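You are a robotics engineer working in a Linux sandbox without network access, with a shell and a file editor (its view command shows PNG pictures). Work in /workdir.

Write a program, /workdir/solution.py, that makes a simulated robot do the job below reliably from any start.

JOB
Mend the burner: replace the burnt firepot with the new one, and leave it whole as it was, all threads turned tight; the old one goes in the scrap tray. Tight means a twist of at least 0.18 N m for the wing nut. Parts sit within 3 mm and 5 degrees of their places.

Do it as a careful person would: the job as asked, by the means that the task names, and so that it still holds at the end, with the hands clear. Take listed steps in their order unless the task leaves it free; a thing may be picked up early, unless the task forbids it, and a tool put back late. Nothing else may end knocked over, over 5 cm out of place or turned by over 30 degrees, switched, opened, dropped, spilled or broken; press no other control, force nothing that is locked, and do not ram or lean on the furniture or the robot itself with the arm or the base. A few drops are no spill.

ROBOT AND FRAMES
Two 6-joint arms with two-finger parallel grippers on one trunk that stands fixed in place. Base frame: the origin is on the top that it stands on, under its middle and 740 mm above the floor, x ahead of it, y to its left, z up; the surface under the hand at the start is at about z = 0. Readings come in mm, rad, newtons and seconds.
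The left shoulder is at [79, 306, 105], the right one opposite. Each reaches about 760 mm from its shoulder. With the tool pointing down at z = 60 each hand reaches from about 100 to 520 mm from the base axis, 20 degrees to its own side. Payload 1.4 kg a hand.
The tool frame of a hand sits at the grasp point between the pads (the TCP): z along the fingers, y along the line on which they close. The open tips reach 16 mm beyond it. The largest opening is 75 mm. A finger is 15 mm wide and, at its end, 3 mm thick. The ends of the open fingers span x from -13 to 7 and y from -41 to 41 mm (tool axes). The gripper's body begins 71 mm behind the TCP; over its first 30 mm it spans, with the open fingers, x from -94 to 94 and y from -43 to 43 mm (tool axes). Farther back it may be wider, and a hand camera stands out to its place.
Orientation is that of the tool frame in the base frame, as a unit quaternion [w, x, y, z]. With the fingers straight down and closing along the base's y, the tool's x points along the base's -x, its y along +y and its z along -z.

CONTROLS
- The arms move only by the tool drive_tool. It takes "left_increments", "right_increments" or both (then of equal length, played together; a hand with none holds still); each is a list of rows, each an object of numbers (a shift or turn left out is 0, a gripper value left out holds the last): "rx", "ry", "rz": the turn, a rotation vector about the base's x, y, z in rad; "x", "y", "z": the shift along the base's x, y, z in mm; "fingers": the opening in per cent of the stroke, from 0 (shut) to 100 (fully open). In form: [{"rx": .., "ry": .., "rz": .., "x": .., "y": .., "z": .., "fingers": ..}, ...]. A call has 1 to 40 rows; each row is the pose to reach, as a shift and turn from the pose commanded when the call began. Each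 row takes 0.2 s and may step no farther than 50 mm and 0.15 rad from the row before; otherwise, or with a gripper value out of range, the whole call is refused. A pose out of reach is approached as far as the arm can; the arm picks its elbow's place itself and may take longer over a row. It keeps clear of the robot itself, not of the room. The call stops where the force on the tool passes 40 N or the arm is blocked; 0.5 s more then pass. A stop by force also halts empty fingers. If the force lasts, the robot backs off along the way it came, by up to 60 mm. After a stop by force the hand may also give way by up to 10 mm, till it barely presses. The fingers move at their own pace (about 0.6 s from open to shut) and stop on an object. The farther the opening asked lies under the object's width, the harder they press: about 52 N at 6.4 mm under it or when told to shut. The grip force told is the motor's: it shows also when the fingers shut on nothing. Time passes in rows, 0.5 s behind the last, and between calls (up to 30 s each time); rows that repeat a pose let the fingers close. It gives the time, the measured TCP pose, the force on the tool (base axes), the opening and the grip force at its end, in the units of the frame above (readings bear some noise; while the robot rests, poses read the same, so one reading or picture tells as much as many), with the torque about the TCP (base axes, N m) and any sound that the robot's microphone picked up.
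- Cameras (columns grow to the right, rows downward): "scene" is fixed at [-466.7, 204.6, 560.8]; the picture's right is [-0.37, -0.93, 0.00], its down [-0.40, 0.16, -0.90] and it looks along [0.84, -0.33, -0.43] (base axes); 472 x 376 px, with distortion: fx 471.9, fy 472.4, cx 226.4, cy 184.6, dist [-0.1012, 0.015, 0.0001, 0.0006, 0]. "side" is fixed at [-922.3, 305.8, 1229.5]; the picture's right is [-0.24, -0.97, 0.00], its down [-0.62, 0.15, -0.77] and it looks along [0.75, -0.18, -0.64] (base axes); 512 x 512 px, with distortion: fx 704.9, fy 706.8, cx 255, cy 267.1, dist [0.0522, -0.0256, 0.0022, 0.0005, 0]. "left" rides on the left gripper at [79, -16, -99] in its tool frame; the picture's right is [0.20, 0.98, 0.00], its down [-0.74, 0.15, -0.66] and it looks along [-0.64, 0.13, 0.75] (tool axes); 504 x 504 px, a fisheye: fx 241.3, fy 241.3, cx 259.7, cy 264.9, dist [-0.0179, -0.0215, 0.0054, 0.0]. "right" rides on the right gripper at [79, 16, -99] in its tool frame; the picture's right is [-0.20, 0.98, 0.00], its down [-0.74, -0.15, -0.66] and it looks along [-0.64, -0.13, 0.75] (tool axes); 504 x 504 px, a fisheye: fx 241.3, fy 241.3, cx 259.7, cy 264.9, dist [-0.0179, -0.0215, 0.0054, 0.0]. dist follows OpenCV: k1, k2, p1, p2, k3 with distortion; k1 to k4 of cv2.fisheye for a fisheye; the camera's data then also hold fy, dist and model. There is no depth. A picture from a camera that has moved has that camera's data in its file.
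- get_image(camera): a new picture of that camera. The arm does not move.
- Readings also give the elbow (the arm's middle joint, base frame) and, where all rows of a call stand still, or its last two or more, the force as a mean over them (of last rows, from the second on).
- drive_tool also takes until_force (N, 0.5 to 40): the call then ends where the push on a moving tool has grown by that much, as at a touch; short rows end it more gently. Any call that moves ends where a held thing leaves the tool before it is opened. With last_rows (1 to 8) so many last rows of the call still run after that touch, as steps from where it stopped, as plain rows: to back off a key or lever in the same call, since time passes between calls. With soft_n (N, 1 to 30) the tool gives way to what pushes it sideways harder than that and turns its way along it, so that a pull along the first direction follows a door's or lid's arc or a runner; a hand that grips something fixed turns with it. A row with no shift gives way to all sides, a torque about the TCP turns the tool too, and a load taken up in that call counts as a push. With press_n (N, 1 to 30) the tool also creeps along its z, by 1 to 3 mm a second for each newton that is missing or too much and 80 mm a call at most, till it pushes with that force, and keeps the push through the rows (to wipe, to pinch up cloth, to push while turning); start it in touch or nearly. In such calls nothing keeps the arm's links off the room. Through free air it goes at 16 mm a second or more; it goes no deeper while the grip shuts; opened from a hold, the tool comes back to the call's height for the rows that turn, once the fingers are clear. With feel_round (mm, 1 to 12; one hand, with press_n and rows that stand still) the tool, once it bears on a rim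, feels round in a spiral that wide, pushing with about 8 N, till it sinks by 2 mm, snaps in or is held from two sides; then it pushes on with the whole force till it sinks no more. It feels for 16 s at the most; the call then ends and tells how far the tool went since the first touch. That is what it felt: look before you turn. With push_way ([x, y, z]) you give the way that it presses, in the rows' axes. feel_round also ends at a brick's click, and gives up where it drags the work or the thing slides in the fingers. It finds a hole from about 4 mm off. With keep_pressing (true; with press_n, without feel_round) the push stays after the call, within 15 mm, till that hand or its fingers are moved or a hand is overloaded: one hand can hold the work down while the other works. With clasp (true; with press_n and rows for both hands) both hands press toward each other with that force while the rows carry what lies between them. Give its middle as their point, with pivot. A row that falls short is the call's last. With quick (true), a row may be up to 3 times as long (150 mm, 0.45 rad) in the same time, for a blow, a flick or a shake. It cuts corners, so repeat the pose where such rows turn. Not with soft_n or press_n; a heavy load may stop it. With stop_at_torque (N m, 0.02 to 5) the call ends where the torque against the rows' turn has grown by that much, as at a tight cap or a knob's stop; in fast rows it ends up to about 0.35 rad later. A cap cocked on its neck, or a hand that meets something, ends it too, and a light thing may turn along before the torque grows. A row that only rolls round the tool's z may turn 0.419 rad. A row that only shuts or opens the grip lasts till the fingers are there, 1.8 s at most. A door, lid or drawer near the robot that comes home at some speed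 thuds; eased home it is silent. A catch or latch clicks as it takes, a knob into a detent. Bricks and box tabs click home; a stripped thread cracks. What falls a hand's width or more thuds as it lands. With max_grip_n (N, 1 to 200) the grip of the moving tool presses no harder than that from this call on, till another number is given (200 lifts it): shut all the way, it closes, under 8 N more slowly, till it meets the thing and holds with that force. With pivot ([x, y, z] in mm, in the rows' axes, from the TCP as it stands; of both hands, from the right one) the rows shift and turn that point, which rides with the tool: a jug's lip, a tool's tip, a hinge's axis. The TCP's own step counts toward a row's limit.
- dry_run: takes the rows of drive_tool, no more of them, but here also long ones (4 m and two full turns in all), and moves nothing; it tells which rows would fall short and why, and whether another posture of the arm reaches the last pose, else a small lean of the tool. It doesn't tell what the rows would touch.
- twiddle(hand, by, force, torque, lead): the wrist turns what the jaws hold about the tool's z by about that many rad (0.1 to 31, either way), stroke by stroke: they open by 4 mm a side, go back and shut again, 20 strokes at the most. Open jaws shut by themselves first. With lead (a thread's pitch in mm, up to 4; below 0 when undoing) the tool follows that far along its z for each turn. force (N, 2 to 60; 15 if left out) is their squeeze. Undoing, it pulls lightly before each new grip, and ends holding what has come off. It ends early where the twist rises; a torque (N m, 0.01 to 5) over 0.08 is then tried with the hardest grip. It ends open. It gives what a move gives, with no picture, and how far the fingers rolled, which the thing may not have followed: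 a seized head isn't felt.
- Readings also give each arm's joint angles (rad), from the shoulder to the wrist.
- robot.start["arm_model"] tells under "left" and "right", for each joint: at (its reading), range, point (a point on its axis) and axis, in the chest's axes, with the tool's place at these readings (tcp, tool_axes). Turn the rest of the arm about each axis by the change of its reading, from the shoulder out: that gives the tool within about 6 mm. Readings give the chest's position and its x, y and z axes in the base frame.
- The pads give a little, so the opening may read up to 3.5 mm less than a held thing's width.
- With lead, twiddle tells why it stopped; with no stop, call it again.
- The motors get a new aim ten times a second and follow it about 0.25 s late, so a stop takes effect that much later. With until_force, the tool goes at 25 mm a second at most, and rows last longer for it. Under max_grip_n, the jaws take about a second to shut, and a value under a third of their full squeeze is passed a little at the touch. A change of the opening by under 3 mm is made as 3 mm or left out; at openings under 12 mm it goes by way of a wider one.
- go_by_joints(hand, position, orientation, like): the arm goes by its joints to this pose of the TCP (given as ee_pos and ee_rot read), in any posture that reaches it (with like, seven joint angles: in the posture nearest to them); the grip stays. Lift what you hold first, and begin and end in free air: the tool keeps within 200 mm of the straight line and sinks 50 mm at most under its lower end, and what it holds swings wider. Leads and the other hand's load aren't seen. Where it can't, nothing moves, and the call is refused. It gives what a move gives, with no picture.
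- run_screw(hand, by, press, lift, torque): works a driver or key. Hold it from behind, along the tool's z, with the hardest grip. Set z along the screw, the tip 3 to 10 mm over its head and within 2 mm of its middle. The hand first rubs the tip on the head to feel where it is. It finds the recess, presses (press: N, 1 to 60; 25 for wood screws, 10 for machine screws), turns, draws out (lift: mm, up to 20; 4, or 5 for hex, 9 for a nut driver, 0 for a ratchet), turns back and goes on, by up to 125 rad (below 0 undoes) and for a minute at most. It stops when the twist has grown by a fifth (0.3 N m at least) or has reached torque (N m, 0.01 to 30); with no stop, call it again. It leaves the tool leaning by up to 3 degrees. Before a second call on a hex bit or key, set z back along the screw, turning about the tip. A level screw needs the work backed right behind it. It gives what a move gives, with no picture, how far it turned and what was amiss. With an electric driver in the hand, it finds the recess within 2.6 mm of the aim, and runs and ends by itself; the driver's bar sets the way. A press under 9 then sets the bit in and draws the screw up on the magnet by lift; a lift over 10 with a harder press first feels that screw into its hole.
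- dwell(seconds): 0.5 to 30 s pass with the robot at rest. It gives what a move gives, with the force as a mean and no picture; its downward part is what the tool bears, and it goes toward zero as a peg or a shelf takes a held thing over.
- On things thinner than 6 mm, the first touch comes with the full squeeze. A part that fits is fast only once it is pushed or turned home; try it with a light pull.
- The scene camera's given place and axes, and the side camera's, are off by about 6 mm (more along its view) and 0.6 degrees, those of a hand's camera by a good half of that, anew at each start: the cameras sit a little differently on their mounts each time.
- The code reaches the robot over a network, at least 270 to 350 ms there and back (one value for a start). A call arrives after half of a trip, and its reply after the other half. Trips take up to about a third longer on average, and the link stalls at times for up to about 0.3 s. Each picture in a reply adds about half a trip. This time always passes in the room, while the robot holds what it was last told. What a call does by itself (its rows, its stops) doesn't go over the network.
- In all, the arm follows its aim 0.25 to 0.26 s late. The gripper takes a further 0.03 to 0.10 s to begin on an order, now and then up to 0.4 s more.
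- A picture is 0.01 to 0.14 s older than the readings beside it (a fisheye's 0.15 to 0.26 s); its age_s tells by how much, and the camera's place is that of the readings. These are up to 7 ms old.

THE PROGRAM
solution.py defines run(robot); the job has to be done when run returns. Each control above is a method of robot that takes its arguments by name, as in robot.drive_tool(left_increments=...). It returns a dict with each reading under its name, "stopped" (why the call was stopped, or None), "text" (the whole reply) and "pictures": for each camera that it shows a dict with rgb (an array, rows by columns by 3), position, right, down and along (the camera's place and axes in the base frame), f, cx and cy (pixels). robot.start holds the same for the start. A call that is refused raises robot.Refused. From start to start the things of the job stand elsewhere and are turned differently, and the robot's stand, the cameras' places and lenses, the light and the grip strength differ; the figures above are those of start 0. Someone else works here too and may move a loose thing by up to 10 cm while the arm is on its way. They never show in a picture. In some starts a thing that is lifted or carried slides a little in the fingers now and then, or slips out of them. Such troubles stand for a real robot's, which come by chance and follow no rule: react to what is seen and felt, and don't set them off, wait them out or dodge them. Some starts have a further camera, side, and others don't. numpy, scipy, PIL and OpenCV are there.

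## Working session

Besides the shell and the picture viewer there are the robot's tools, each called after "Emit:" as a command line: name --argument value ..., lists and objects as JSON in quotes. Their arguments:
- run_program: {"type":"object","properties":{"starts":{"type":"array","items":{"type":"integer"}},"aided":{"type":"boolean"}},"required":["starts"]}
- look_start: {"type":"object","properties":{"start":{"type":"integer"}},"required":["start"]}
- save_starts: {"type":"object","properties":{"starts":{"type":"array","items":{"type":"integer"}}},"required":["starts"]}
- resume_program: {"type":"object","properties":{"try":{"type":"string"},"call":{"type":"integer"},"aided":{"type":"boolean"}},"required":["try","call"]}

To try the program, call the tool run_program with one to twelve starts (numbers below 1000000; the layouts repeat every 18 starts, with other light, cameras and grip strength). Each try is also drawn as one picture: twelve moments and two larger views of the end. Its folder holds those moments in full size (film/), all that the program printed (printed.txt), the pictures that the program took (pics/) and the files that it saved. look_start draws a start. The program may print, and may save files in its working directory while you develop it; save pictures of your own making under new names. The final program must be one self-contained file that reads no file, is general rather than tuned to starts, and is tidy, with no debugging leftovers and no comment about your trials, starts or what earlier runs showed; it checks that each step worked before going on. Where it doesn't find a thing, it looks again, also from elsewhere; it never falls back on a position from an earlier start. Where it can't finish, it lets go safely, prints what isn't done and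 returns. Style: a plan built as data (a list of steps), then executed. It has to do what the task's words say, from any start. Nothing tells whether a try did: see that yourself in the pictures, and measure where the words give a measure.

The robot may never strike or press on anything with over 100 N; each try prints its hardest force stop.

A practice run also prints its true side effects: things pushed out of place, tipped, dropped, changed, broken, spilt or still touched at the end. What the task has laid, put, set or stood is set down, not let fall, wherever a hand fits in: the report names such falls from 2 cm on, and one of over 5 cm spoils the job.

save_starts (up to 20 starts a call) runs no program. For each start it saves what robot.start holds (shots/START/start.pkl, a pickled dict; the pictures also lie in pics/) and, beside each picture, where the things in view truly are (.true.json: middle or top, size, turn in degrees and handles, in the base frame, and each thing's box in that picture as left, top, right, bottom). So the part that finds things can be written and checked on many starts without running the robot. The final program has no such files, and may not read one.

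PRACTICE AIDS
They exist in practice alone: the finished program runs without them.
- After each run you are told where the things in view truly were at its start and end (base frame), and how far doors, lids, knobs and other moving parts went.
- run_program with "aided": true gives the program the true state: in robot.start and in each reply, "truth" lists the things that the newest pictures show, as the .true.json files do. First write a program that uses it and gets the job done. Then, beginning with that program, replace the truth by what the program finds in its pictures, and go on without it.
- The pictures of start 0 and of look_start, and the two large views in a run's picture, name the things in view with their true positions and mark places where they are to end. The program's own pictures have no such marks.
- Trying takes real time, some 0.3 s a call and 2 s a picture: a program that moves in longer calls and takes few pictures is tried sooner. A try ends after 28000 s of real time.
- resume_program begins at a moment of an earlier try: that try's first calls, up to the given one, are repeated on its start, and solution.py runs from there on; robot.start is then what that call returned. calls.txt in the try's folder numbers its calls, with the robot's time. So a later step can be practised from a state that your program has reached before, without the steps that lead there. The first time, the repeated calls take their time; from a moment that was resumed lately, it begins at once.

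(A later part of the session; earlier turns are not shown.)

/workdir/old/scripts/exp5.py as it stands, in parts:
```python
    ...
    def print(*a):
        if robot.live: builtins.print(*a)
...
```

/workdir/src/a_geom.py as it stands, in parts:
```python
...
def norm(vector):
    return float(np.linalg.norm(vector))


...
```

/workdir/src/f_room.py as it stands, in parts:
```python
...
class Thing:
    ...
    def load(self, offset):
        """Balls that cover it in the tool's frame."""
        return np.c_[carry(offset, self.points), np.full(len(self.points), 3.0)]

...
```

```bash
cd /workdir && cat src/h_job.py src/i_plan.py
```

```text
# ---------------------------------------------------------------- turning a nut

STROKE_OPENING, TWIST = 55.0, np.radians(15)
THREAD_START, TIGHT = 93.3, 0.3


class Strokes:
    """A hand's half turns about a stud, between the tool's yaws low and high in the burner's frame."""

    def __init__(self, hand, seat, grasp, low):
        self.hand, self.seat, self.low, self.high = hand, seat, low, low + np.pi
        self.take(grasp)

    def take(self, grasp):
        self.grasp = flat(0, 0, -yaw_of(grasp @ frame(axes=DOWN))) @ grasp

    def pose(self, yaw, height):
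        """The tool's pose at this yaw, with the nut's underside at this height."""
        return self.seat.support.pose @ flat(self.seat.x, 0, yaw, height) @ self.grasp

    def sweep(self, yaws, heights, step):
        """Joint goals from the first yaw and height to the second, in turns of at most step."""
        shares = paced(int(abs(yaws[1] - yaws[0]) / step) + 2)
        return [self.hand.solve(self.pose(np.interp(k, (0, 1), yaws), np.interp(k, (0, 1), heights)))[0] for k in shares]

    def swing(self, yaws, height):
        """Open, and go round the nut for a new grip."""
        over = height + 3
        goals = self.sweep(yaws, (over, over), 0.38) + [self.hand.solve(self.pose(yaws[1], height))[0]]
        self.hand.go(goals, STROKE_OPENING, wait=1, quick=True)

    def comes_up(self, yaw, height):
        """Pull lightly; tells whether the nut comes along."""
        self.hand.go(self.sweep((yaw, yaw), (height, height + 10), 1), free=False)
        return self.hand.tool[2, 3] - self.pose(yaw, height)[2, 3] > 6


# ---------------------------------------------------------------- the job

# A place on a support: x and z there, the yaws that fit with a cost for each, and the height at which a thing enters.
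Seat = namedtuple("Seat", "support x z yaws entry")

LEANS = np.radians([0, 8, 16, 24, 33, 42, 50, 55, 59])
POT_GRIP = Grip(44.0, 53.7, 38.0, 0.0, LEANS)
BAR_GRIP = Grip(13.5, 25.5, 22.0, 0.0, LEANS[:4])
NUT_GRIP = Grip(8.3, 13.5, 22.0, -TWIST, np.radians([0, 4, 8, 12, 16]))

# Views over the table, as the arm's swing toward the middle and the hand's roll.
OVERVIEWS = ([(0, 1.92), (0.7, 1.92), (0.7, -1.92), (0, -1.92)],
             [(-0.6, 1.92), (0.35, 1.2), (1.1, 1.92), (1.1, -1.92), (0.35, -1.2), (-0.6, -1.92)])

# Shifts of the aim, in the thing's axes, for one try after another at a close fit.
PECKS = [(0, 0), (0, 0), (1.2, 0), (-1.2, 0), (0, 1.2), (0, -1.2), (2.4, 0), (-2.4, 0)]


class Job:
    """The steps of the plan. Each starts from whatever state things are in, so it can be tried again."""

    def __init__(self, robot):
        belief = Belief()
        self.hands = [Hand(robot, side, belief) for side in ("left", "right")]
        self.things = {thing.name: thing for thing in (
            Thing("burner", base_shape(), belief, (180, 104, BASE_TOP)),
            Thing("old pot", pot_shape(), belief, (88, 52, POT_HEIGHT), POT_GRIP),
            Thing("new pot", pot_shape(), belief, (88, 52, POT_HEIGHT), POT_GRIP),
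            Thing("bar", bar_shape(), belief, (164, 28, 5), BAR_GRIP),
            Thing("first nut", nut_shape(), belief, (13, 13, 9), NUT_GRIP),
            Thing("second nut", nut_shape(), belief, (13, 13, 9), NUT_GRIP),
            Thing("tray", tray_shape(), belief, (130, 100, 22), red=True),
            Thing("leaflet", leaflet_shape(), belief, margin=18),
            Thing("stand", stand_shape(), belief))}
        self.burner = burner = self.things["burner"]
        any_yaw = [(1.5 * abs(np.sin(yaw)) ** 0.5, yaw) for yaw in np.radians(np.arange(0, 360, 15))]
        self.seats = {
            "pocket": Seat(burner, 0, POT_SEAT, [(0, 0), (0, np.pi)], BASE_TOP - POT_SEAT),
            "pillars": Seat(burner, 0, BAR_SEAT, [(0, 0), (8, np.pi)], STUD_TOP - BAR_SEAT),
            "first stud": Seat(burner, -STUD_X, NUT_SEAT, None, STUD_TOP - NUT_SEAT),
            "second stud": Seat(burner, STUD_X, NUT_SEAT, None, STUD_TOP - NUT_SEAT),
            "tray": Seat(self.things["tray"], 0, TRAY_FLOOR, any_yaw, None)}
        for name, seat in (("old pot", "pocket"), ("bar", "pillars"), ("first nut", "first stud"),
                           ("second nut", "second stud")):
            self.things[name].set(burner, flat(self.seats[seat].x, 0, 0, self.seats[seat].z))
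        self.things["stand"].set(None, np.eye(4))
        self.room = Room(self.hands, list(self.things.values()))
        self.eyes = Eyes(belief, list(self.things.values()))
        self.free_table = None
        self.busy = None

    # -- looking

    def wake(self):
        """Draw the hands back from the things, and lift them."""
        for hand in self.hands:
            hand.find_mount(hand.frame_picture(hand.robot.start["pictures"][hand.side]))
            foot = hand.linkage.foot[:3, 3]
            away = 120 * unit((foot - hand.tool[:3, 3]) * [1, 1, 0]) + [0, 28 * np.sign(foot[1]), 30]
            hand.go(hand.line(frame(away) @ hand.tool))
        self.rest()

    def rest(self):
        for hand in self.hands:
            self.room.settle(hand)

    def survey(self):
        """Find burner, tray, new pot and leaflet, and chart the free table."""
        pictures, wanted = [], [self.things[name] for name in ("burner", "tray", "new pot")]
        for views in OVERVIEWS:
            for hand, (swing, roll) in itertools.product(self.hands, views):
                self.room.travel(hand, high_posture(-swing * np.sign(hand.linkage.foot[1, 3]), roll))
                pictures.append(hand.look())
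            wanted = [thing for thing in wanted if not self.eyes.discover(pictures, thing)]
            if not wanted:
                break
        else:
            raise Trouble("I can't find the " + " and the ".join(thing.name for thing in wanted))
        views = [(picture, picture.pose_at(self.eyes.belief.mean)) for picture in pictures]
        bare = bare_table(views)
        self.free_table = CELL * cv2.distanceTransform(np.pad(bare > 0.5, 1).astype(np.uint8), cv2.DIST_L2, 5)[1:-1, 1:-1]
        pose, score = leaflet_pose(views, bare)
        if score > 0.45:
            self.things["leaflet"].set(None, pose)

    def watch(self, hand, *things):
        """Take a picture, and learn from it about these things and the hand's load; tells whether they all show."""
        if hand.load and not hand.holds(hand.load):
            raise Trouble("the %s has left the fingers" % hand.load.name)
        picture = hand.look()
        if hand.load:
            self.eyes.see(picture, hand.load)
        return all([self.eyes.see(picture, thing) for thing in things])

    def look_for(self, hand, thing):
        """Look from several sides round the last place of a thing that wasn't there."""
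        for looker in [hand] + [other for other in self.hands if other is not hand and not hand.load]:
            place = thing.pose[:3, 3]
            bearing = np.arctan2(*(place - looker.linkage.foot[:3, 3])[1::-1])
            for height, roll in ((185, 1.6), (185, -1.6), (185, 0), (None, 1.9), (None, -1.9)):
                if height:
                    posture, room = looker.solve(looker.leaning(frame((*place[:2], height), spin(bearing + roll) @ DOWN)))
                else:
                    posture, room = high_posture(bearing, roll), 1
                if room > 0.03 and self.room.clearance(looker, posture, load=looker.burden) > 20:
                    self.room.travel(looker, posture)
                    if self.watch(looker, thing):
                        return
        raise Trouble("I can't find the " + thing.name)

    def come_to(self, hand, goal, thing, height, opening=None):
        """Bring a hand this high over goal(), a tool pose that goes with the thing, and see that the thing is there."""
        planned, self.busy = goal(), hand
        self.room.travel(hand, hand.solve(hand.leaning(raised(planned, height)))[0], opening)
        if not self.watch(hand, thing):
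            self.look_for(hand, thing)
            raise Trouble("the %s wasn't in sight" % thing.name)
        if norm(goal()[:3, 3] - planned[:3, 3]) > 25 or hand.solve(goal())[1] < 0.005:
            raise Trouble("the %s isn't where it was" % thing.name)

    def aim(self, hand, goal, thing, within, looks=3, free=True):
        """Move to goal(), a tool pose that goes with the thing, and trim by pictures till it is this near."""
        for _ in range(looks):
            planned = goal()
            hand.reach(planned, within, free=free)
            if not self.watch(hand, thing) or norm(goal()[:3, 3] - planned[:3, 3]) > 15:
                raise Trouble("the %s isn't where it was" % thing.name)
            if hand.miss(goal()) < 1.2 * within:
                return
        hand.reach(goal(), within, free=free)

    # -- choosing hands, grasps and places

    def grasps(self, thing, yaws=(0, np.pi)):
        grip = thing.grip
        leans = np.unique(np.r_[grip.leans, -grip.leans])
        return [(3.5 * abs(lean) / grip.leans[-1], hold(grip.height, yaw + grip.twist, lean))
                for yaw in yaws for lean in leans]

    def effort(self, hand, thing, grasp, pose, support=None, held=False):
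        """How awkward it is to take or leave a thing at this pose."""
        near = [thing, support] + [other for other in self.things.values() if support and other.holder is support]
        tool = pose @ grasp
        return self.room.effort(hand, [tool, raised(tool, thing.grip.rise)], thing.opening,
                                thing.load(inv(grasp)) if held else None, near)

    def ways_in(self, hand, thing, grasp, seat):
        """The least effort with which this grasp serves a seat, and the yaw or the strokes that go with it."""
        if seat.yaws:
            ways = [(cost + self.effort(hand, thing, grasp, seat.support.pose @ flat(seat.x, 0, yaw, seat.z),
                                        seat.support, True), yaw) for cost, yaw in seat.yaws]
            return min(ways)
        outward = carry(seat.support.pose, [seat.x, 0, 0]) - hand.linkage.foot[:3, 3]
        low = np.arctan2(outward[1], outward[0]) - yaw_of(seat.support.pose) - np.pi / 2
        near = [other for other in self.things.values() if seat.support in (other, other.holder)] + [thing]
        ways = []
        for shift in (0, -0.2, 0.2, -0.35, 0.35):
            strokes = Strokes(hand, seat, grasp, low + shift)
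            poses = [strokes.pose(strokes.low + yaw, z) for yaw in np.linspace(0, np.pi, 9) for z in (seat.z, seat.z + 17)]
            ways.append((abs(shift) + self.room.effort(hand, poses, STROKE_OPENING, near=near), strokes))
        return min(ways, key=first)

    def plans(self, thing, seat):
        """The hands and grasps that serve a seat, cheapest first."""
        plans = [(cost + (hand is not self.busy) + self.ways_in(hand, thing, grasp, seat)[0], hand, grasp)
                 for hand in self.hands for cost, grasp in self.grasps(thing)]
        plans = sorted((plan for plan in plans if plan[0] < np.inf), key=first)
        if not plans:
            raise Trouble("no hand reaches the place of the " + thing.name)
        return plans

    def best_pick(self, thing, plans, pose, support=None, bound=np.inf):
        """Of these plans, the one with which a thing at this pose is taken best."""
        best = bound, None, None
        for cost, hand, grasp in plans:
            if cost < best[0]:
                best = min(best, (cost + self.effort(hand, thing, grasp, pose, support), hand, grasp), key=first)
        return best

    def free_spot(self, hand, thing, plans):
        """A pose on the free table where the hand can leave its load, and where one of the plans can take it."""
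        spots = plane([(120, -600), (620, 600)], 25).reshape(-1, 3)
        spots = spots[on_map(self.free_table, spots) > 30 + thing.high[1]]
        yaws = np.arange(0, 2 * np.pi, np.pi / 6)
        poses = np.array([flat(x, y, yaw) for x, y, _ in spots for yaw in yaws])
        corners = thing.points[thing.points[:, 2] < 3] + [0, 0, 10]
        points = np.einsum("nij,kj->nki", poses[:, :3, :3], corners) + poses[:, None, :3, 3]
        gaps = [other.distance(points) for other in self.things.values() if other.known and other.holder is None]
        gaps = np.min(gaps + [on_map(self.free_table, points) + 15], 0).min(1)
        costs = np.linalg.norm(poses[:, :3, 3] - hand.tool[:3, 3], axis=1) / 200 + (np.maximum(100 - gaps, 0) / 35) ** 2
        best, least = None, np.inf
        for i in np.argsort(costs):
            if costs[i] + plans[0][0] > least:
                break
            if gaps[i] > 35:
                cost = costs[i] + self.effort(hand, thing, inv(thing.local), poses[i], held=True)
                onward = self.best_pick(thing, plans, poses[i], bound=least - cost) if cost < least else None
                if onward and onward[1]:
                    best, least = poses[i], cost + onward[0]
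        if best is None:
            raise Trouble("there is no free spot for the " + thing.name)
        return best

    # -- taking and leaving

    def pick(self, hand, thing, grasp):
        def goal():
            return thing.pose @ grasp

        mark, grip = thing.holder or thing, thing.grip
        self.come_to(hand, goal, mark, grip.rise + 35, thing.opening)
        self.aim(hand, lambda: raised(goal(), grip.rise), mark, 1.8, looks=2)
        self.aim(hand, goal, mark, 1.1, looks=2, free=False)
        hand.grip(grip.width + 7)
        hand.grip(0)
        if not hand.holds(thing):
            raise Trouble("the fingers missed the " + thing.name)
        self.taken(hand, thing, nudged(grasp, apart(goal(), hand.tool) * [1, 0, 1, 0, 1, 0]))
        hand.rise(grip.rise, 8, free=False)
        self.watch(hand)
        hand.rise(25)

    def taken(self, hand, thing, grasp):
        thing.set(hand, inv(grasp), (1.0, 0.3, 1.0), (0.5, 1.5, 8 if thing.grip.twist else 0.5))
        hand.load = thing

    def leave(self, hand, thing, support, spread):
        """Open, note where the thing now stands, and rise clear of it."""
        hand.let_go(thing.opening)
        pose = thing.pose
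        pose = flat(*pose[:2, 3], yaw_of(pose), pose[2, 3])
        thing.set(support, inv(support.pose) @ pose if support else pose, *spread)
        hand.rise(thing.grip.rise + 10, 12)

    def set_down(self, hand, thing, place, support=None):
        """Stand the hand's load at place() on the table or in the tray, by touch."""
        def goal():
            return place() @ inv(thing.local)

        if support:
            self.come_to(hand, goal, support, 55)
            self.aim(hand, lambda: raised(goal(), 28), support, 1.5)
        else:
            self.room.travel(hand, hand.solve(hand.leaning(raised(goal(), 50)))[0])
            self.watch(hand)
        hand.reach(raised(goal(), 14), 2)
        height = hand.lower(goal(), np.arange(4, -21, -4))
        if abs(height) > 13 or not hand.holds(thing):
            raise Trouble("the %s didn't come to stand" % thing.name)
        self.leave(hand, thing, support, ((2, 2, 1.5), (0.3, 0.3, 4)))
        if not self.watch(hand, *filter(None, (support, thing))):
            self.look_for(hand, thing)
        hand.rise(25)

    def fetch(self, thing, seat):
        """Get a thing into a hand that can bring it to the seat, by way of the table where need be."""
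        for _ in range(3):
            if not isinstance(thing.holder, Hand):
                plans = self.plans(thing, seat)
                direct = self.best_pick(thing, plans, thing.pose, thing.holder)
                loose = sorted(((cost, hand, grasp) for hand in self.hands for cost, grasp in self.grasps(thing)), key=first)
                easy = self.best_pick(thing, loose, thing.pose, thing.holder)
                if not easy[1]:
                    raise Trouble("no hand reaches the " + thing.name)
                relay = direct[0] > easy[0] + plans[0][0] + 7
                self.pick(easy[1], thing, easy[2]) if relay else self.pick(direct[1], thing, direct[2])
            else:
                relay = False
            effort, way = self.ways_in(thing.holder, thing, inv(thing.local), seat)
            if effort < np.inf and not relay:
                return thing.holder, way
            self.lay_aside(thing, seat)
        raise Trouble("I can't get a good hold of the " + thing.name)

    def lay_aside(self, thing, seat):
        """Stand a thing on the table, where it can be taken for the seat."""
        if thing.holder is not None:
            hand = thing.holder if isinstance(thing.holder, Hand) else self.fetch(thing, seat)[0]
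            spot = self.free_spot(hand, thing, self.plans(thing, seat))
            self.set_down(hand, thing, lambda: spot)

    def discard(self, thing, seat):
        """Stand a thing in the middle of the tray."""
        if thing.holder is not seat.support:
            hand, yaw = self.fetch(thing, seat)
            self.set_down(hand, thing, lambda: seat.support.pose @ flat(0, 0, yaw, seat.z), seat.support)
        if norm(thing.local[:2, 3]) > 15:
            raise Trouble("the %s isn't in the middle of the %s" % (thing.name, seat.support.name))

    def seated(self, thing, seat):
        off = inv(flat(seat.x, 0, 0, seat.z)) @ inv(seat.support.pose) @ thing.pose
        return norm(off[:2, 3]) < 3 and abs(off[2, 3]) < 3.5 and tilt_of(off) < np.radians(3.5)

    def fit_in(self, thing, seat):
        """Put the pot into its pocket, or the bar over its studs."""
        def goal(shift=(0, 0), height=0.0):
            return seat.support.pose @ flat(seat.x, 0, yaw, seat.z + height) @ frame((*shift, 0)) @ inv(thing.local)

        hand, yaw = self.fetch(thing, seat)
        self.come_to(hand, goal, seat.support, seat.entry + 50)
        self.aim(hand, lambda: goal(height=seat.entry + 16), seat.support, 1.5, looks=1)
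        for shift in PECKS:
            self.aim(hand, lambda: goal(shift, seat.entry + 4), seat.support, 0.7, looks=4)
            hand.lower(goal(shift), np.r_[np.arange(seat.entry - 5, 0, -7), -2, -6])
            thing.loosen((1, 0, 1), (0, 3, 0))
            self.watch(hand, seat.support)
            if self.seated(thing, seat):
                break
            hand.go(hand.line(raised(hand.tool, goal(height=seat.entry + 6)[2, 3] - hand.tool[2, 3]), 6), free=False)
        else:
            raise Trouble("the %s won't go in" % thing.name)
        self.leave(hand, thing, seat.support, ((1, 1, 2), (1, 2, 1)))
        if not self.watch(hand, seat.support, thing) or not self.seated(thing, seat):
            raise Trouble("the %s doesn't sit in its place" % thing.name)
        thing.set(seat.support, flat(*thing.local[:2, 3], yaw_of(thing.local), seat.z))
        hand.rise(25)

    # -- the nuts

    def set_nut(self, nut, seat, yaw, height):
        nut.set(seat.support, flat(seat.x, 0, yaw, np.clip(height, seat.z, THREAD_START)))

    def come_to_nut(self, nut, seat, twist):
        """Bring open fingers round a nut on its stud, twisted so against its wings; gives the strokes and their yaw."""
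        height = nut.local[2, 3]
        _, hand, grasp = self.plans(nut, seat)[0]
        strokes = self.ways_in(hand, nut, grasp, seat)[1]
        self.come_to(hand, lambda: strokes.pose(strokes.low + np.pi / 2, height), seat.support, 65, STROKE_OPENING)
        _, hand, grasp = next((plan for plan in self.plans(nut, seat) if plan[1] is hand), (0, hand, grasp))
        strokes = self.ways_in(hand, nut, grasp, seat)[1]
        for end in (strokes.high, strokes.low):
            self.come_to(hand, lambda: strokes.pose(end, height), seat.support, 45)
        nut.loosen((0.3, 0.3, 1.0), (0, 0, 50))
        self.watch(hand, nut)
        self.set_nut(nut, seat, yaw_of(nut.local), nut.local[2, 3])
        height = nut.local[2, 3]
        yaw = strokes.low + (yaw_of(nut.local) + twist - strokes.low) % np.pi
        self.come_to(hand, lambda: strokes.pose(yaw, height), seat.support, 35)
        self.aim(hand, lambda: strokes.pose(yaw, height + 14), seat.support, 1.5, looks=1)
        return strokes, yaw

    def unscrew(self, nut, seat):
        """Turn a nut off its stud by half turns, and lift it."""
        if nut.holder is not seat.support:
            return
        strokes, yaw = self.come_to_nut(nut, seat, TWIST)
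        hand = strokes.hand
        for count in range(20):
            height = nut.local[2, 3]
            if count % 3 == 1:
                self.aim(hand, lambda: strokes.pose(yaw, height), seat.support, 1.3, looks=1, free=False)
            hand.reach(strokes.pose(yaw, height), 1.4, 10, tries=2, free=False)
            risen = height + PITCH * (strokes.high - yaw) / (2 * np.pi)
            turning = strokes.sweep((yaw, strokes.high), (height, risen), 0.1 if count < 2 else 0.3)
            hand.go(turning, 0, free=False, wait=1, quick=True)
            if not hand.holds(nut):
                raise Trouble("the fingers missed the " + nut.name)
            self.set_nut(nut, seat, strokes.high - TWIST, risen)
            if risen > THREAD_START - 1.5 and strokes.comes_up(strokes.high, risen):
                self.taken(hand, nut, flat(0, 0, TWIST) @ strokes.grasp)
                hand.rise(12, 5, free=False)
                self.watch(hand, seat.support)
                hand.rise(20)
                return
            yaw = strokes.low
            strokes.swing((strokes.high, yaw), nut.local[2, 3])
        raise Trouble("the %s doesn't come off" % nut.name)

    def start_thread(self, nut, seat):
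        """Set a nut on its stud and give it half a turn, till it holds against a pull; gives the strokes."""
        def goal(shift=(0, 0), height=STUD_TOP):
            strokes.take(frame((*shift, 0)) @ inv(nut.local))
            return strokes.pose(strokes.high, height)

        hand, strokes = self.fetch(nut, seat)
        ends, pressed = (strokes.high, strokes.low), THREAD_START - 4.5
        self.come_to(hand, goal, seat.support, 35)
        for shift in PECKS:
            self.aim(hand, lambda: goal(height=STUD_TOP + 9), seat.support, 1.3, looks=1)
            self.aim(hand, lambda: goal(shift, STUD_TOP + 2.8), seat.support, 0.6, looks=4)
            hand.go(hand.line(goal(shift, pressed), 3), free=False)
            goal()
            hand.go(strokes.sweep(ends, (pressed, pressed), 0.14), free=False)
            if not hand.holds(nut):
                raise Trouble("the %s has left the fingers" % nut.name)
            if not strokes.comes_up(strokes.low, THREAD_START - 1):
                hand.load = None
                self.set_nut(nut, seat, strokes.low + TWIST, THREAD_START - PITCH / 2)
                return strokes
            hand.go(strokes.sweep(ends[::-1], (STUD_TOP + 9,) * 2, 0.14))
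            nut.loosen((1, 0, 1), (0, 3, 0))
        raise Trouble("the %s doesn't take the thread" % nut.name)

    def screw_on(self, nut, seat):
        """Run a nut down its stud by half turns, and turn it tight."""
        if nut.holder is seat.support:
            strokes, yaw = self.come_to_nut(nut, seat, -TWIST)
        else:
            strokes = self.start_thread(nut, seat)
            strokes.swing((strokes.low, strokes.high), nut.local[2, 3])
            yaw = strokes.high
        hand, friction = strokes.hand, [0.08]
        for count in range(20):
            height = nut.local[2, 3]
            if count % 3 == 0:
                self.aim(hand, lambda: strokes.pose(yaw, height), seat.support, 1.3, looks=1, free=False)
            hand.reach(strokes.pose(yaw, height), 1.4, 10, tries=2, free=False)
            sunk = max(height - PITCH * (yaw - strokes.low) / (2 * np.pi), seat.z)
            step, limit = (0.3, 0.3) if sunk > seat.z + 1.2 else (0.085, 0.17)
            stopped = hand.drive(strokes.sweep((yaw, strokes.low), (height, sunk), step), 0, free=False, wait=1,
                                 quick=True, stop_at_torque=limit)
            if not hand.holds(nut):
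                raise Trouble("the fingers missed the " + nut.name)
            self.set_nut(nut, seat, strokes.low + TWIST, sunk)
            if not stopped:
                friction.append(hand.torque[2])
            elif self.tighten(strokes, nut, np.median(friction) + TIGHT):
                break
            yaw = strokes.high
            strokes.swing((strokes.low, yaw), sunk)
        else:
            raise Trouble("the %s doesn't get tight" % nut.name)
        hand.let_go(STROKE_OPENING)
        hand.rise(30, 10)
        nut.loosen((0.3, 0.3, 2.5), (0, 0, 20))
        if not self.watch(hand, seat.support, nut) or not self.seated(nut, seat):
            raise Trouble("the %s isn't down on the bar" % nut.name)
        hand.rise(25)

    def tighten(self, strokes, nut, enough):
        """Turn on by small steps till the twist reads enough; False where the stroke ends first."""
        hand, height = strokes.hand, nut.local[2, 3]
        off = yaw_of(inv(strokes.seat.support.pose) @ hand.tool @ inv(strokes.grasp)) - strokes.low
        twists = [hand.torque[2]]
        for yaw in np.arange(strokes.low + wrap(off - np.pi / 2) + np.pi / 2, strokes.low, -0.045)[1:]:
            hand.drive([hand.solve(strokes.pose(yaw, height))[0]], free=False)
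            twists.append(hand.torque[2])
            if np.mean(twists[-2:]) > enough or twists[-1] > enough + 0.12:
                self.set_nut(nut, strokes.seat, yaw + TWIST, height)
                return True
        return False

    # -- when something goes wrong

    def recover(self):
        """Bring the busy hand into free air, with its load if it still has it."""
        hand = self.busy
        if hand is None:
            return
        if hand.load and not hand.holds(hand.load):
            pose = hand.load.pose
            hand.load.set(None, flat(*pose[:2, 3], yaw_of(pose)), (20, 20, 2.5), (0.3, 0.3, 30))
            hand.load = None
        if not hand.load:
            hand.let_go(min(max(hand.gap + 20, STROKE_OPENING), STROKE))
        if self.room.clearance(hand, hand.angles, load=hand.burden) < 25:
            hand.rise(45, 10, free=False)

    def give_up(self):
        """Stand down what a hand still holds, and lift the hands."""
        for hand in self.hands:
            if hand.load:
                spot = self.free_spot(hand, hand.load, [(0, hand, inv(hand.load.local))])
                self.set_down(hand, hand.load, lambda: spot)
        self.rest()
# ---------------------------------------------------------------- the plan

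Step = namedtuple("Step", "action thing seat words")

PLAN = [
    Step(Job.wake, None, None, "lift the hands"),
    Step(Job.survey, None, None, "find the things"),
    Step(Job.unscrew, "first nut", "first stud", "unscrew the first wing nut"),
    Step(Job.lay_aside, "first nut", "first stud", "lay the first wing nut aside"),
    Step(Job.unscrew, "second nut", "second stud", "unscrew the second wing nut"),
    Step(Job.lay_aside, "second nut", "second stud", "lay the second wing nut aside"),
    Step(Job.lay_aside, "bar", "pillars", "lay the baffle bar aside"),
    Step(Job.discard, "old pot", "tray", "put the burnt firepot in the scrap tray"),
    Step(Job.fit_in, "new pot", "pocket", "set the new firepot in the burner"),
    Step(Job.fit_in, "bar", "pillars", "put the baffle bar back"),
    Step(Job.screw_on, "first nut", "first stud", "screw the first wing nut on, tight"),
    Step(Job.screw_on, "second nut", "second stud", "screw the second wing nut on, tight"),
    Step(Job.rest, None, None, "take the hands clear"),
]
TRIES = 6


def attempt(robot, action, *arguments):
    """Do something; tells whether it went well, and prints why if it didn't."""
    try:
        action(*arguments)
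        return True
    except (Trouble, robot.Refused, np.linalg.LinAlgError) as trouble:
        print("Trouble:", str(trouble)[:110])
        return False


def run(robot):
    job = Job(robot)
    for number, step in enumerate(PLAN):
        arguments = (job.things[step.thing], job.seats[step.seat]) if step.thing else ()
        for _ in range(TRIES):
            if attempt(robot, step.action, job, *arguments):
                break
            attempt(robot, job.recover)
        else:
            attempt(robot, job.give_up)
            print("Not done:", "; ".join(left.words for left in PLAN[number:]))
            return
    print("The burner is mended.")
```

```bash
cd /workdir && cat src/rec.py src/z_dev.py fake.py replay.py dev.py u1.py
```

```text
import pickle as _pk, time as _tm
class Recorder:
    """Development only: keeps every call and reply; can first play back an earlier log."""
    def __init__(self, robot, replay=None):
        self.robot=robot; self.Refused=robot.Refused if robot else ValueError; self.old=[]
        if replay:
            self.old=_pk.load(open(replay[0],'rb'))[:replay[1]+1]
        self.start=self.old[0][2] if replay else robot.start
        self.log=[('start',{},self.start)]
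    def __getattr__(self,name):
        def call(**k):
            i=len(self.log)
            if i<len(self.old):
                assert self.old[i][0]==name,(i,name,self.old[i][0])
                self.log.append(self.old[i]); return self.old[i][2]
            if self.robot is None: raise SystemExit('end of log')
            r=getattr(self.robot,name)(**k); self.log.append((name,k,r)); return r
        return call
    @property
    def live(self): return len(self.log)>=len(self.old)
    def save(self):
        if self.robot is not None: _pk.dump(self.log,open('log.pkl','wb'))
# ---- development only
import traceback as _tb
class Dev:
    out=None; rec=None; job=None; depth=0; hook=None
    names={'burner':'burner base','old pot':'burnt firepot','new pot':'new firepot','bar':'baffle bar','first nut':'wing nut','second nut':'wing nut','tray':'scrap tray','leaflet':'leaflet'}
def _f(v,n=1): return '['+' '.join('%.*f'%(n,x) for x in np.ravel(v))+']'
def _p(P): return _f(np.r_[P[:3,3],np.degrees([yaw_of(P),tilt_of(P)])])
def note(*a):
    L=Dev.rec.log; t=next((r['t'] for _,_,r in reversed(L) if 't' in r),0)
    print(len(L)-1,round(t),' '*Dev.depth+str(a[0]),*a[1:],file=Dev.out,flush=True)
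def _truth(thing):
    r=Dev.rec.log[-1][2]; c=[t for t in r.get('truth',[]) if t['name']==Dev.names.get(thing.name) and 'centre' in t]
    if not c: return ''
    P=thing.pose; mid=carry(P,[0,0,(thing.low[2]+thing.high[2])/2])
    t=min(c,key=lambda t:norm(t['centre']-mid)); T=flat(*t['centre'][:2],np.radians(t['yaw']),t['centre'][2])@frame((0,-15*(thing.name=='burner'),0))
    return 'err '+_f(np.r_[mid-T[:3,3],np.degrees(wrap(yaw_of(P)-yaw_of(T),np.pi))],0)+' tilt%s'%t['tilt']
def _short(a):
    return a.name if isinstance(a,Thing) else a.side if isinstance(a,Hand) else '' if isinstance(a,(np.ndarray,Seat,list,Strokes)) or callable(a) else '%.2f'%a if isinstance(a,float) else str(a)[:12]
def _trace(cls,name,after=None):
    old=getattr(cls,name)
    def new(self,*a,**k):
        if not after: note(name,*filter(None,map(_short,a)))
        Dev.depth+=1; t0=_tm.process_time()
        try: r=old(self,*a,**k)
        except Exception as e:
            if not getattr(e,'noted',0): note('!!',repr(e)[:200]); e.noted=1
            raise
        finally: Dev.depth-=1
        if after: note(name,after(self,r,*a,**k),'cpu%.1f'%(_tm.process_time()-t0) if _tm.process_time()-t0>1.5 else '')
        return r
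    new.__name__=name; setattr(cls,name,new); return new
_fits=[]
def _keep(name):
    old=getattr(Eyes,name)
    def new(self,p,t): f=old(self,p,t); _fits.append((name,f)); return f
    setattr(Eyes,name,new)
_keep('expected'); _keep('elsewhere')
_see=Eyes.see
def _see2(self,p,t):
    del _fits[:]; before=self.view(p,t)[0]; t0=_tm.process_time(); r=_see(self,p,t); after=self.view(p,t)[0]; d=apart(before,after)
    note('see',t.name,'OK' if r else 'NO',*['%s%.2f/%.0f/c%.0f%s'%(n[:2],f.share,f.count,f.cost,'/%.2f'%f.colour if n[1]=='l' else '') for n,f in _fits],'d',_f(np.r_[d[:3],np.degrees(d[3:])]),
         'loc' if t.holder else 'at',_p(t.local) if not isinstance(t.holder,Hand) else _f(np.r_[t.local[:3,3],np.degrees(turn_of(t.local@frame(axes=DOWN)))]),_truth(t),'cpu%.1f'%(_tm.process_time()-t0) if _tm.process_time()-t0>1.5 else '')
    if Dev.hook: Dev.hook(self,p,t,list(_fits),before)
    return r
Eyes.see=_see2
for _n in 'wake survey look_for come_to aim pick set_down fetch lay_aside discard fit_in come_to_nut unscrew start_thread screw_on recover give_up rest'.split():
    _o=getattr(Job,_n); _w=_trace(Job,_n)
    PLAN[:]=[s._replace(action=_w) if s.action is _o else s for s in PLAN]
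_trace(Job,'plans',lambda s,r,t,seat:' '.join('%s%.1f/%.0f'%(h.side[0],c,np.degrees(np.pi-tilt_of(g))) for c,h,g in r[:3]))
_trace(Job,'free_spot',lambda s,r,*a:_p(r))
_trace(Job,'tighten',lambda s,r,st,n,e:'%s enough %.2f read %.2f'%(r,e,st.hand.torque[2]))
_trace(Job,'seated',lambda s,r,t,seat:'%s %s'%(r,_p(inv(flat(seat.x,0,0,seat.z))@inv(seat.support.pose)@t.pose)))
_trace(Job,'taken',lambda s,r,h,t,g:'%s gap %.1f lean %.0f'%(h.side,h.gap,np.degrees(np.pi-tilt_of(g))))
_trace(Job,'set_nut',lambda s,r,n,seat,y,h:'%.2f '%h+'gap %.1f tq %.2f F%s %s'%(s.busy.gap,s.busy.torque[2],_f(s.busy.force,0),_truth(n)) if s.busy else '')
_trace(Eyes,'discover',lambda s,r,p,t:'%s %s %s %s'%(t.name,r,_p(t.pose),_truth(t)))
_trace(Room,'way',lambda s,r,h,*a:'%s vias %d gap %.0f'%(h.side,len(r[0])-1,r[1]))
_trace(Hand,'find_mount',lambda s,r,*a:'%.2f'%r)
_trace(Hand,'reach',lambda s,r,P,*a,**k:'miss %.1f'%s.miss(P)+' '+_f(s.tool[:3,3]-P[:3,3])+' F'+_f(s.force,0))
_trace(Hand,'lower',lambda s,r,*a,**k:'%.1f'%r+' F'+_f(s.force,0))
_trace(Strokes,'comes_up',lambda s,r,y,h:'%s %.1f F%s'%(r,s.hand.tool[2,3]-s.pose(y,h)[2,3],_f(s.hand.force,0)))
_send=Hand.send
def _send2(self,*a,**k):
    r=_send(self,*a,**k)
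    if r: note('STOP',self.side,str(r)[:90],'F',_f(self.force,0),'tq%.2f'%self.torque[2])
    return r
Hand.send=_send2
_init=Job.__init__
def _init2(self,r): Dev.job=self; _init(self,r)
Job.__init__=_init2
_run=run
def run(robot):
    Dev.out=open('notes.txt','w'); Dev.rec=Recorder(robot,REPLAY); Dev.depth=0
    try: _run(Dev.rec)
    except Exception: note('CRASH',_tb.format_exc()); print('CRASH',_tb.format_exc()[-300:])
    finally: Dev.rec.save()
"""A kinematic stand-in for the robot and the things, to catch plain bugs and check planning without the simulator."""
import pickle,json,sys,time,numpy as np,os
G={}; exec(compile(open('/workdir/solution.py').read(),'solution.py','exec'),G); globals().update({k:v for k,v in G.items() if not k.startswith('__')})
class Fake:
    class Refused(Exception): pass
    def __init__(s,n):
        s.start=pickle.load(open(f'/workdir/shots/{n}/start.pkl','rb')); s.true={}
        for c in ('scene','side','left','right'):
            f=f'/workdir/shots/{n}/pics/000_{c}.true.json'
            for t in json.load(open(f))['things'] if os.path.exists(f) else []:
                if 'centre' in t: s.true[t['name']]=flat(*t['centre'][:2],np.radians(t['yaw']))@frame((0,-15*(t['name']=='burner base'),0))
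        s.state={k:v for k,v in s.start.items() if k not in('pictures','truth')}; s.least={}; s.strokes=0
        s.L={h:Linkage(s.start,h) for h in('left','right')}; s.cmd={h:s.L[h].tool(s.L[h].angles(s.start[h+'_joint angles'])) for h in s.L}
        B=Belief(); s.leaf=Thing('leaflet',leaflet_shape(),B); s.leaf.set(None,s.true['leaflet'])
    def get_image(s,camera): s.state['t']+=.5; return {'pictures':{camera:s.start['pictures'][camera]}}
    def drive_tool(s,**k):
        s.state['stopped']=None
        for h in s.L:
            rows=k.get(h+'_increments')
            if not rows: continue
            hand=Dev.job.hands[h=='right']
            last=T0=s.cmd[h]; L=s.L[h]; q=L.angles(s.state[h+'_joint angles']); F=FRICTION
            assert 1<=len(rows)<=40
            for w in rows:
                T=frame(T0[:3,3]+[w['x'],w['y'],w['z']],turn([w['rx'],w['ry'],w['rz']])@T0[:3,:3]); d=apart(last,T); m=3 if k.get('quick') else 1
                assert np.linalg.norm(d[:3])<=50*m and np.linalg.norm(d[3:])<=.15*m,d
                a,st=L.solve(T); last=T
                if L.room(a)<-1e-3 or st<-.12: note('out of reach',h,L.room(a),st)
                q=np.clip(q,a-F,a+F)
                m,r=hand.balls(q,load=hand.burden); g=(s.leaf.distance(m)-r).min(); key=Fake.step
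                s.least[key]=min(s.least.get(key,999),g)
                if 'fingers' in w: s.state[h+'_finger_gap']=max(w['fingers']*.75,Fake.width)
            s.cmd[h]=T; s.state[h+'_joint angles']=list(np.insert(q/L.signs+JOINT_ZEROS,2,0)); s.state['t']=round(s.state['t']+len(rows)*.2+.85,1)
            s.state[h+'_ft_torque']=[0,0,.05]
            if Fake.tight and k.get('stop_at_torque',1)<.2: s.state['stopped']='torque'; s.state[h+'_ft_torque']=[0,0,.5]
        return dict(s.state)
Fake.step='wake'; Fake.width=13.5; Fake.tight=True
def survey(job):
    r=Dev.rec.robot; Fake.step='survey'
    for hand,(swing,roll) in itertools.product(job.hands,OVERVIEWS[0]): job.room.travel(hand,high_posture(-swing*np.sign(hand.linkage.foot[1,3]),roll))
    for n in('burner','tray','new pot','leaflet'): job.things[n].set(None,r.true[Dev.names[n]])
    cells=plane(TABLE_SPAN,CELL); bare=(cells[...,0]>110)&(cells[...,0]<800)&(abs(cells[...,1])<650)
    for n in('burner','tray','new pot','leaflet'): bare&=job.things[n].distance(cells+[0,0,1.])>12
    job.free_table=CELL*cv2.distanceTransform(np.pad(bare,1).astype(np.uint8),cv2.DIST_L2,5)[1:-1,1:-1]
PLAN[1]=PLAN[1]._replace(action=survey)
def wrapstep(a):
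    def f(job,*x):
        Fake.step=a.__name__
        if x: Fake.width=x[0].grip.width
        return a(job,*x)
    return f
PLAN[:]=[s._replace(action=wrapstep(s.action)) for s in PLAN]
Eyes.see=lambda *a:True
Hand.find_mount=lambda *a:1
def lower(self,pose,heights): self.go(self.line(pose,5),free=False); return 0
Hand.lower=lower
Strokes.comes_up=lambda s,y,h:Fake.step=='unscrew'
Job.tighten=lambda *a:True
Recorder.save=lambda s:None
if __name__=='__main__':
    for n in map(int,sys.argv[1:]):
        os.makedirs(f'/tmp/fake/{n}',exist_ok=True); os.chdir(f'/tmp/fake/{n}')
        t=time.time(); r=Fake(n); print(n,end=' '); run(r)
        print('  cpu',round(time.time()-t),'t',round(r.state['t']),'calls',len(Dev.rec.log),'leaf',{k:int(v) for k,v in r.least.items() if v<30},[l.split()[3][0]+l.split()[-1] for l in open('notes.txt') if l.split()[2:3]==['taken']],flush=True)
"""Replays a run offline with the solution.py it was made with; saves every sighting and the job's state after each trouble and step."""
import sys,os,pickle,numpy as np
def state(job):
    name=lambda h:None if h is None else getattr(h,'name',None) or h.side
    return dict(mean=job.eyes.belief.mean.copy(),cover=job.eyes.belief.cover.copy(),free=job.free_table,busy=name(job.busy),
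      hands={h.side:{k:getattr(h,k) for k in('geared','sag','mount','command','opening','angles','gap')}|dict(load=name(h.load)) for h in job.hands},
      things={n:dict(holder=name(t.holder),local=t.local,pose=t.pose,found=t.found) for n,t in job.things.items()})
def replay(run,hook=None):
    G={}; exec(compile(open(f'/workdir/runs/{run}/solution.py').read(),'solution.py','exec'),G)
    os.makedirs(f'/tmp/replay/{run}',exist_ok=True); os.chdir(f'/tmp/replay/{run}')
    G['REPLAY']=(f'/workdir/runs/{run}/log.pkl',10**6); D=G['Dev']; seen=[]; states={}
    def h(eyes,p,t,fits,before):
        seen.append(dict(i=len(D.rec.log)-1,name=t.name,side=p.hand.side,pose=eyes.view(p,t)[0],share=fits[0][1].share,camera=p.pose_at(eyes.belief.mean),state=state(D.job)))
        seen[-1]['state'].pop('cover'); seen[-1]['state'].pop('free')
    D.hook=h; old=G['note']
    def note(*a):
        if D.job is not None and hasattr(D.job,'busy') and (D.depth==0 or a[0] in('!!','taken')): states[len(D.rec.log)-1]=state(D.job)|dict(at=a[0])
        old(*a)
    G['note']=note
    try: G['run'](None)
    except SystemExit: pass
    pickle.dump(dict(seen=seen,states=states),open(f'/workdir/runs/{run}/seen.pkl','wb'))
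if __name__=='__main__':
    for r in sys.argv[1:]: replay(r); print(r,'done',flush=True)
import numpy as np, cv2, json, pickle, glob, sys, time, os
np.set_printoptions(precision=2,suppress=True,linewidth=170)
def load(*names):
    g=globals()
    for n in names: exec(compile(open(f'/workdir/src/{n}.py').read(),n,'exec'),g)
from scipy.optimize import least_squares
load('a_geom')
def getpic(path):
    d=json.load(open(path[:-4]+'.json')); d['rgb']=cv2.imread(path)[:,:,::-1]
    return Picture(d)
def crop(pic,x,y,w,h,k=3,gam=0.7):
    im=pic.rgb[:,:,::-1]
    im=cv2.copyMakeBorder(im,300,300,300,300,cv2.BORDER_CONSTANT)[y+300:y+h+300,x+300:x+w+300]
    im=(255*(im/255.)**gam).astype(np.uint8)
    return cv2.resize(im,None,fx=k,fy=k,interpolation=cv2.INTER_CUBIC)
def dots(im,uv,x,y,k,col=(0,255,0),r=1):
    for u,v in uv:
        if abs(u)<3000 and abs(v)<3000: cv2.circle(im,(int(round(((u-x+.5)*k-.5)*16)),int(round(((v-y+.5)*k-.5)*16))),int(r*16),col,-1,cv2.LINE_AA,4)
    return im
def overlay(pic,items,w=260,h=190,k=3,at=None,r=1):
    """items: list of (shape, pose in camera frame)"""
    uvs=[pic.pixels(carry(T,s.showing(inv(T)[:3,3])[:,:3])) for s,T in items]
    c=(uvs[0].max(0)+uvs[0].min(0))/2 if at is None else at
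    x,y=int(np.clip(c[0],0,504)-w/2),int(np.clip(c[1],0,504)-h/2)
    im=crop(pic,x,y,w,h,k)
    for uv,col in zip(uvs,[(0,255,0),(255,0,255),(255,255,0),(0,0,255),(255,0,0)]*3): dots(im,uv,x,y,k,col,r)
    return im
def grid(ims,n,path='/workdir/pics/z.png'):
    ims=list(ims)
    while len(ims)%n: ims.append(np.zeros_like(ims[0]))
    cv2.imwrite(path,np.vstack([np.hstack(ims[i:i+n]) for i in range(0,len(ims),n)]))
load('b_fit')
def bundle(build,x0,items,free=None,iters=6,spreads=(1.5,1.2,1,1,.8,.8),verbose=True):
    """items: list of [pic, pose, screens, key]; build(params dict,key)->Shape with stable edge order"""
    P=dict(x0); names=free or list(P)
    for it in range(iters):
        H=np.zeros((len(names),)*2); g=np.zeros(len(names)); cache={}
        for item in items:
            pic,T,scr,key=item[:4]
            if key not in cache:
                s=build(P,key); D=[]
                for n in names:
                    Q=dict(P);Q[n]+=1e-2; s2=build(Q,key)
                    from scipy.spatial import cKDTree
                    _,j=cKDTree(s2.edges[:,:3]).query(s.edges[:,:3])
                    d=(s2.edges[j,:3]-s.edges[:,:3])/1e-2; d[np.linalg.norm(d,axis=1)>5]=0
                    D.append(d)
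                cache[key]=(s,np.stack(D,-1),cKDTree(s.edges[:,:3]))
            s,D,tree=cache[key]
            cov=item[4] if len(item)>4 else doubt(20,10)
            g0=item[5] if len(item)>5 else T
            f=settle(pic,s,T,g0,cov,scr,spreads=(spreads[it],)*3); T=item[1]=f.pose
            pts,uv,nr,w=outline(pic,s,T,scr)
            off,tr=nearest_edges(pic,uv,nr,spreads[it]); h=w*tr/(tr+.15)
            J=np.einsum('ni,nij->nj',nr,slopes(pic,T,pts))
            Jp=np.einsum('nj,njk->nk',J[:,:3],D[tree.query(pts)[1]])
            A=J.T@(J*h[:,None])+np.linalg.inv(cov); Bm=J.T@(Jp*h[:,None])
            H+=Jp.T@(Jp*h[:,None])-Bm.T@np.linalg.solve(A,Bm)
            g+=Jp.T@(h*off)-Bm.T@np.linalg.solve(A,J.T@(h*off)-np.linalg.inv(cov)@apart(g0,T))
        d=np.linalg.solve(H+np.eye(len(names))*2,g)
        for n,v in zip(names,d): P[n]+=v
    if verbose: print({n:(round(float(P[n]),2),round(float(e),2)) for n,e in zip(names,np.sqrt(np.diag(np.linalg.inv(H+1e-3*np.eye(len(names))))))})
    return P
def tool_of(r,h):
    q=r[h+'_ee_rot']; return frame(r[h+'_ee_pos'],Rotation.from_quat(list(q[1:])+list(q[:1])).as_matrix())
load('c_arm','d_models','e_hand','f_room','g_sight')
def whole():
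    return base_shape().add(pot_shape(),frame((0,0,22))).add(bar_shape(),frame((0,0,82)))
def truth(r,name):
    t=[t for t in r['truth'] if t['name']==name and 'centre' in t][0]
    return flat(t['centre'][0],t['centre'][1],np.radians(t['yaw']))
def scatter(x,y,c=None,xl=None,yl=None,w=250,h=230,title=''):
    im=np.full((h,w,3),255,np.uint8); xl=xl or (np.min(x),np.max(x)); yl=yl or (np.min(y),np.max(y))
    X=lambda v:int(np.clip((v-xl[0])/(xl[1]-xl[0]+1e-9),0,1)*(w-11)+5); Y=lambda v:int((1-np.clip((v-yl[0])/(yl[1]-yl[0]+1e-9),0,1))*(h-21)+15)
    cv2.line(im,(X(0),0),(X(0),h),(200,)*3); cv2.line(im,(0,Y(0)),(w,Y(0)),(200,)*3); cv2.rectangle(im,(0,0),(w-1,h-1),(0,0,0))
    for a,b,k in zip(x,y,np.zeros(len(x)) if c is None else np.clip(c,-1,1)): cv2.circle(im,(X(a),Y(b)),2,(int(255*max(-k,0)),int(160*(1-abs(k))),int(255*max(k,0))),-1)
    cv2.putText(im,'%s x%.3g..%.3g y%.2g..%.2g'%(title,*xl,*yl),(3,11),0,.36,(0,0,0)); return im
from dev import *
def logpic(run,i):
    L=logs(run); r=L[i][2]; k=L[i][1].get('camera'); return Picture(r['pictures'][k]),r,k
_l={}
def logs(run):
    if run not in _l: _l[run]=pickle.load(open(f'/workdir/runs/{run}/log.pkl','rb'))
    return _l[run]
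def boxcrop(run,i,name,w=200,h=150,k=2.5,gam=.6):
    p,r,c=logpic(run,i); t=[t for t in r['truth'] if t['name']==name and 'centre' in t][0]
    uv=p.pixels(carry(inv(p.pose),[t['centre']]))[0]
    return crop(p,int(uv[0]-w/2),int(uv[1]-h/2),w,h,k,gam)
if __name__=='__main__':
    run='008_start3'
    grid([boxcrop(run,i,'burner base',220,170,2.2) for i in (260,262,264)]+[boxcrop(run,i,'new firepot',121,94,4)[:374,:484] for i in (266,268,270,272,274,276)],3)
```

```bash
cd /workdir && sed -n 56,100p src/g_sight.py; ls runs | tr '\n' ' '; nproc; free -g | head -2
```

```text
def mean_under(layer, weights):
    return cv2.filter2D(layer.astype(np.float32), -1, weights / weights.sum(), borderType=cv2.BORDER_CONSTANT)


def stands_out(picture, thing, pose, screens):
    """How well the thing's top shows at this pose in the camera's frame, with the table all round it."""
    length, width, height = thing.patch
    border = 8 + 0.15 * width
    top = plane(np.outer([-0.4, 0.4], [length, width]), width / 6, height).reshape(-1, 3)
    edge = Shape(border)
    for z in (0, height):
        edge.loop(ring(length + 2 * border, width + 2 * border, border, z, 1))
    eye = inv(pose)[:3, 3]
    around = edge.edges[~thing.shape.hides(eye, 3 * edge.edges[:, :3] - 2 * eye, border / 2), :3]
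    points = carry(pose, np.vstack([top, around]))
    table, red, shown = colours_at(picture, np.eye(4), points)
    right = np.r_[(red if thing.red else 1 - table)[:len(top)], table[len(top):]]
    right = np.where(shown & unhidden(points, screens), right, 0.5)
    return right[:len(top)].mean() * right[len(top):].sum() / max(len(around), 1)


def patches(picture, camera, thing, span):
    """Poses on the table at which the picture shows a patch of about the thing's size amid bare table."""
    length, width, height = thing.patch
    step, border = np.clip(width / 10, 2.5, 8), 8 + 0.15 * width
    top = plane(span, step, height)
    table, red, shown = colours_at(picture, camera, top)
    below, _, shown_below = colours_at(picture, camera, top * [1, 1, 0])
    inner = np.where(shown, red if thing.red else 1 - table, 0.4)
    outer = np.maximum(np.where(shown, table, 0.4), 0.7 * below * shown_below)
    yaws = np.arange(0, np.pi, np.pi / 18 if length > width else np.pi)
    scores = []
    for yaw in yaws:
        own, near, far = (stencil(length + k * border, width + k * border, yaw, step, 0.7 * length + 2 * border)
                          for k in (-0.2, 0.6, 2.6))
        scores.append(mean_under(inner, own) * mean_under(outer, far - near))
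    best = cv2.GaussianBlur(np.max(scores, 0), (0, 0), 1)
    peaks = np.argwhere((best == cv2.dilate(best, np.ones((9, 9)))) & (best > 0.4))
    peaks = sorted(map(tuple, peaks), key=lambda cell: -best[cell])[:30]
    return [flat(*top[cell][:2], yaws[np.argmax([score[cell] for score in scores])]) for cell in peaks]


def on_map(chart, points):
    """The values of a chart of the table at points of the base frame."""
    cells = (points[..., 1::-1] - TABLE_SPAN[0, ::-1]) / CELL
002_start3 003_start12 003_start16 003_start9 004_start10 004_start12 004_start16 004_start2 004_start7 004_start9 005_start9 006_start9 007_start0 007_start1 007_start10 007_start11 007_start13 007_start2 007_start3 007_start4 007_start5 007_start6 007_start7 007_start8 008_start0 008_start12 008_start16 008_start3 008_start5 008_start9 009_start12 009_start3 010_start12 010_start9 011_start0 011_start12 011_start16 011_start3 011_start5 011_start9 012_start0 012_start11 012_start2 012_start3 012_start5 012_start9 2
               total        used        free      shared  buff/cache   available
Mem:               3           0           3           0           0           3
```

View /workdir/start0/pics/000_scene.png

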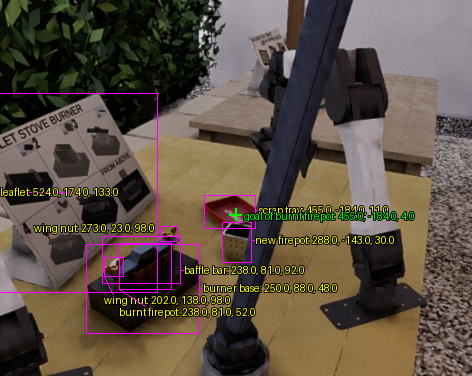

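```bash
cd /workdir && export OMP_NUM_THREADS=1 OPENBLAS_NUM_THREADS=1 && python3 - <<'E'
import re,glob,collections,numpy as np,pickle
S=collections.defaultdict(list)
for f in sorted(glob.glob('runs/012_*/notes.txt')):
    for l in open(f):
        m=re.search(r'see (.*?) (OK|NO) (.*?) d \[.*?\] (loc|at) \[(.*?)\]',l)
        if not m: continue
        sh=max(float(x) for x in re.findall(r'e[xl]([\d.]+)/',m[3])); n=len(m[5].split())
        S[(m[1].split()[-1] if 'nut' in m[1] else m[1],'hand' if n==6 else m[4])].append(sh)
for k,v in sorted(S.items()): print(k,len(v),np.round(np.percentile(v,[0,5,25,50,100]),2))
# when did things move by themselves?
for f in sorted(glob.glob('runs/01[12]_*/log.pkl')):
    L=pickle.load(open(f,'rb')); last={}
    for i,(n,k,r) in enumerate(L):
        for t in r.get('truth',[]):
            if t['name'] in('scrap tray','new firepot','burner base','leaflet') and 'centre' in t:
                c=np.array(t['centre']); p=last.get(t['name'])
                if p and np.linalg.norm(c-p[1])>12 and abs(c[2]-p[1][2])<1 and c[2]<49: print(f[5:16],t['name'],p[0],i,np.round(p[1][:2]),np.round(c[:2]),round(p[2]),round(t['yaw']))
                last[t['name']]=(i,c,t['yaw'])
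E
```

```text
('bar', 'at') 19 [0.67 0.68 0.71 0.73 0.85]
('bar', 'hand') 34 [0.67 0.71 0.73 0.76 0.87]
('bar', 'loc') 4 [0.73 0.73 0.74 0.76 0.78]
('burner', 'at') 286 [0.55 0.65 0.71 0.75 0.93]
('new pot', 'at') 19 [0.71 0.73 0.78 0.81 0.88]
('new pot', 'hand') 33 [0.69 0.72 0.78 0.79 0.9 ]
('new pot', 'loc') 5 [0.82 0.82 0.82 0.88 0.93]
('nut', 'at') 49 [0.43 0.44 0.55 0.64 0.76]
('nut', 'hand') 63 [0.61 0.63 0.66 0.69 0.77]
('nut', 'loc') 20 [0.53 0.58 0.68 0.73 0.78]
('old pot', 'at') 5 [0.56 0.57 0.62 0.75 0.79]
('old pot', 'hand') 25 [0.57 0.59 0.62 0.65 0.77]
('old pot', 'loc') 6 [0.25 0.34 0.62 0.74 0.83]
('tray', 'at') 21 [0.3  0.41 0.55 0.62 0.76]
011_start0/ burner base 232 233 [251.  87.] [240.  78.] -58 -65
011_start0/ burner base 245 246 [245.  78.] [256.  89.] -62 -55
011_start0/ burner base 267 268 [263.  87.] [273.  67.] -59 -63
011_start0/ burner base 268 269 [273.  67.] [257.  21.] -63 -30
011_start0/ burner base 270 271 [257.  21.] [259.  -2.] -30 -18
011_start12 burner base 416 417 [ 299. -148.] [ 309. -155.] -83 -90
011_start3/ burner base 226 227 [313. -40.] [302. -57.] -64 -74
011_start5/ burner base 235 236 [394. -94.] [ 391. -127.] -32 -49
012_start2/ scrap tray 174 212 [ 743. -276.] [ 787. -187.] 82 79
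```

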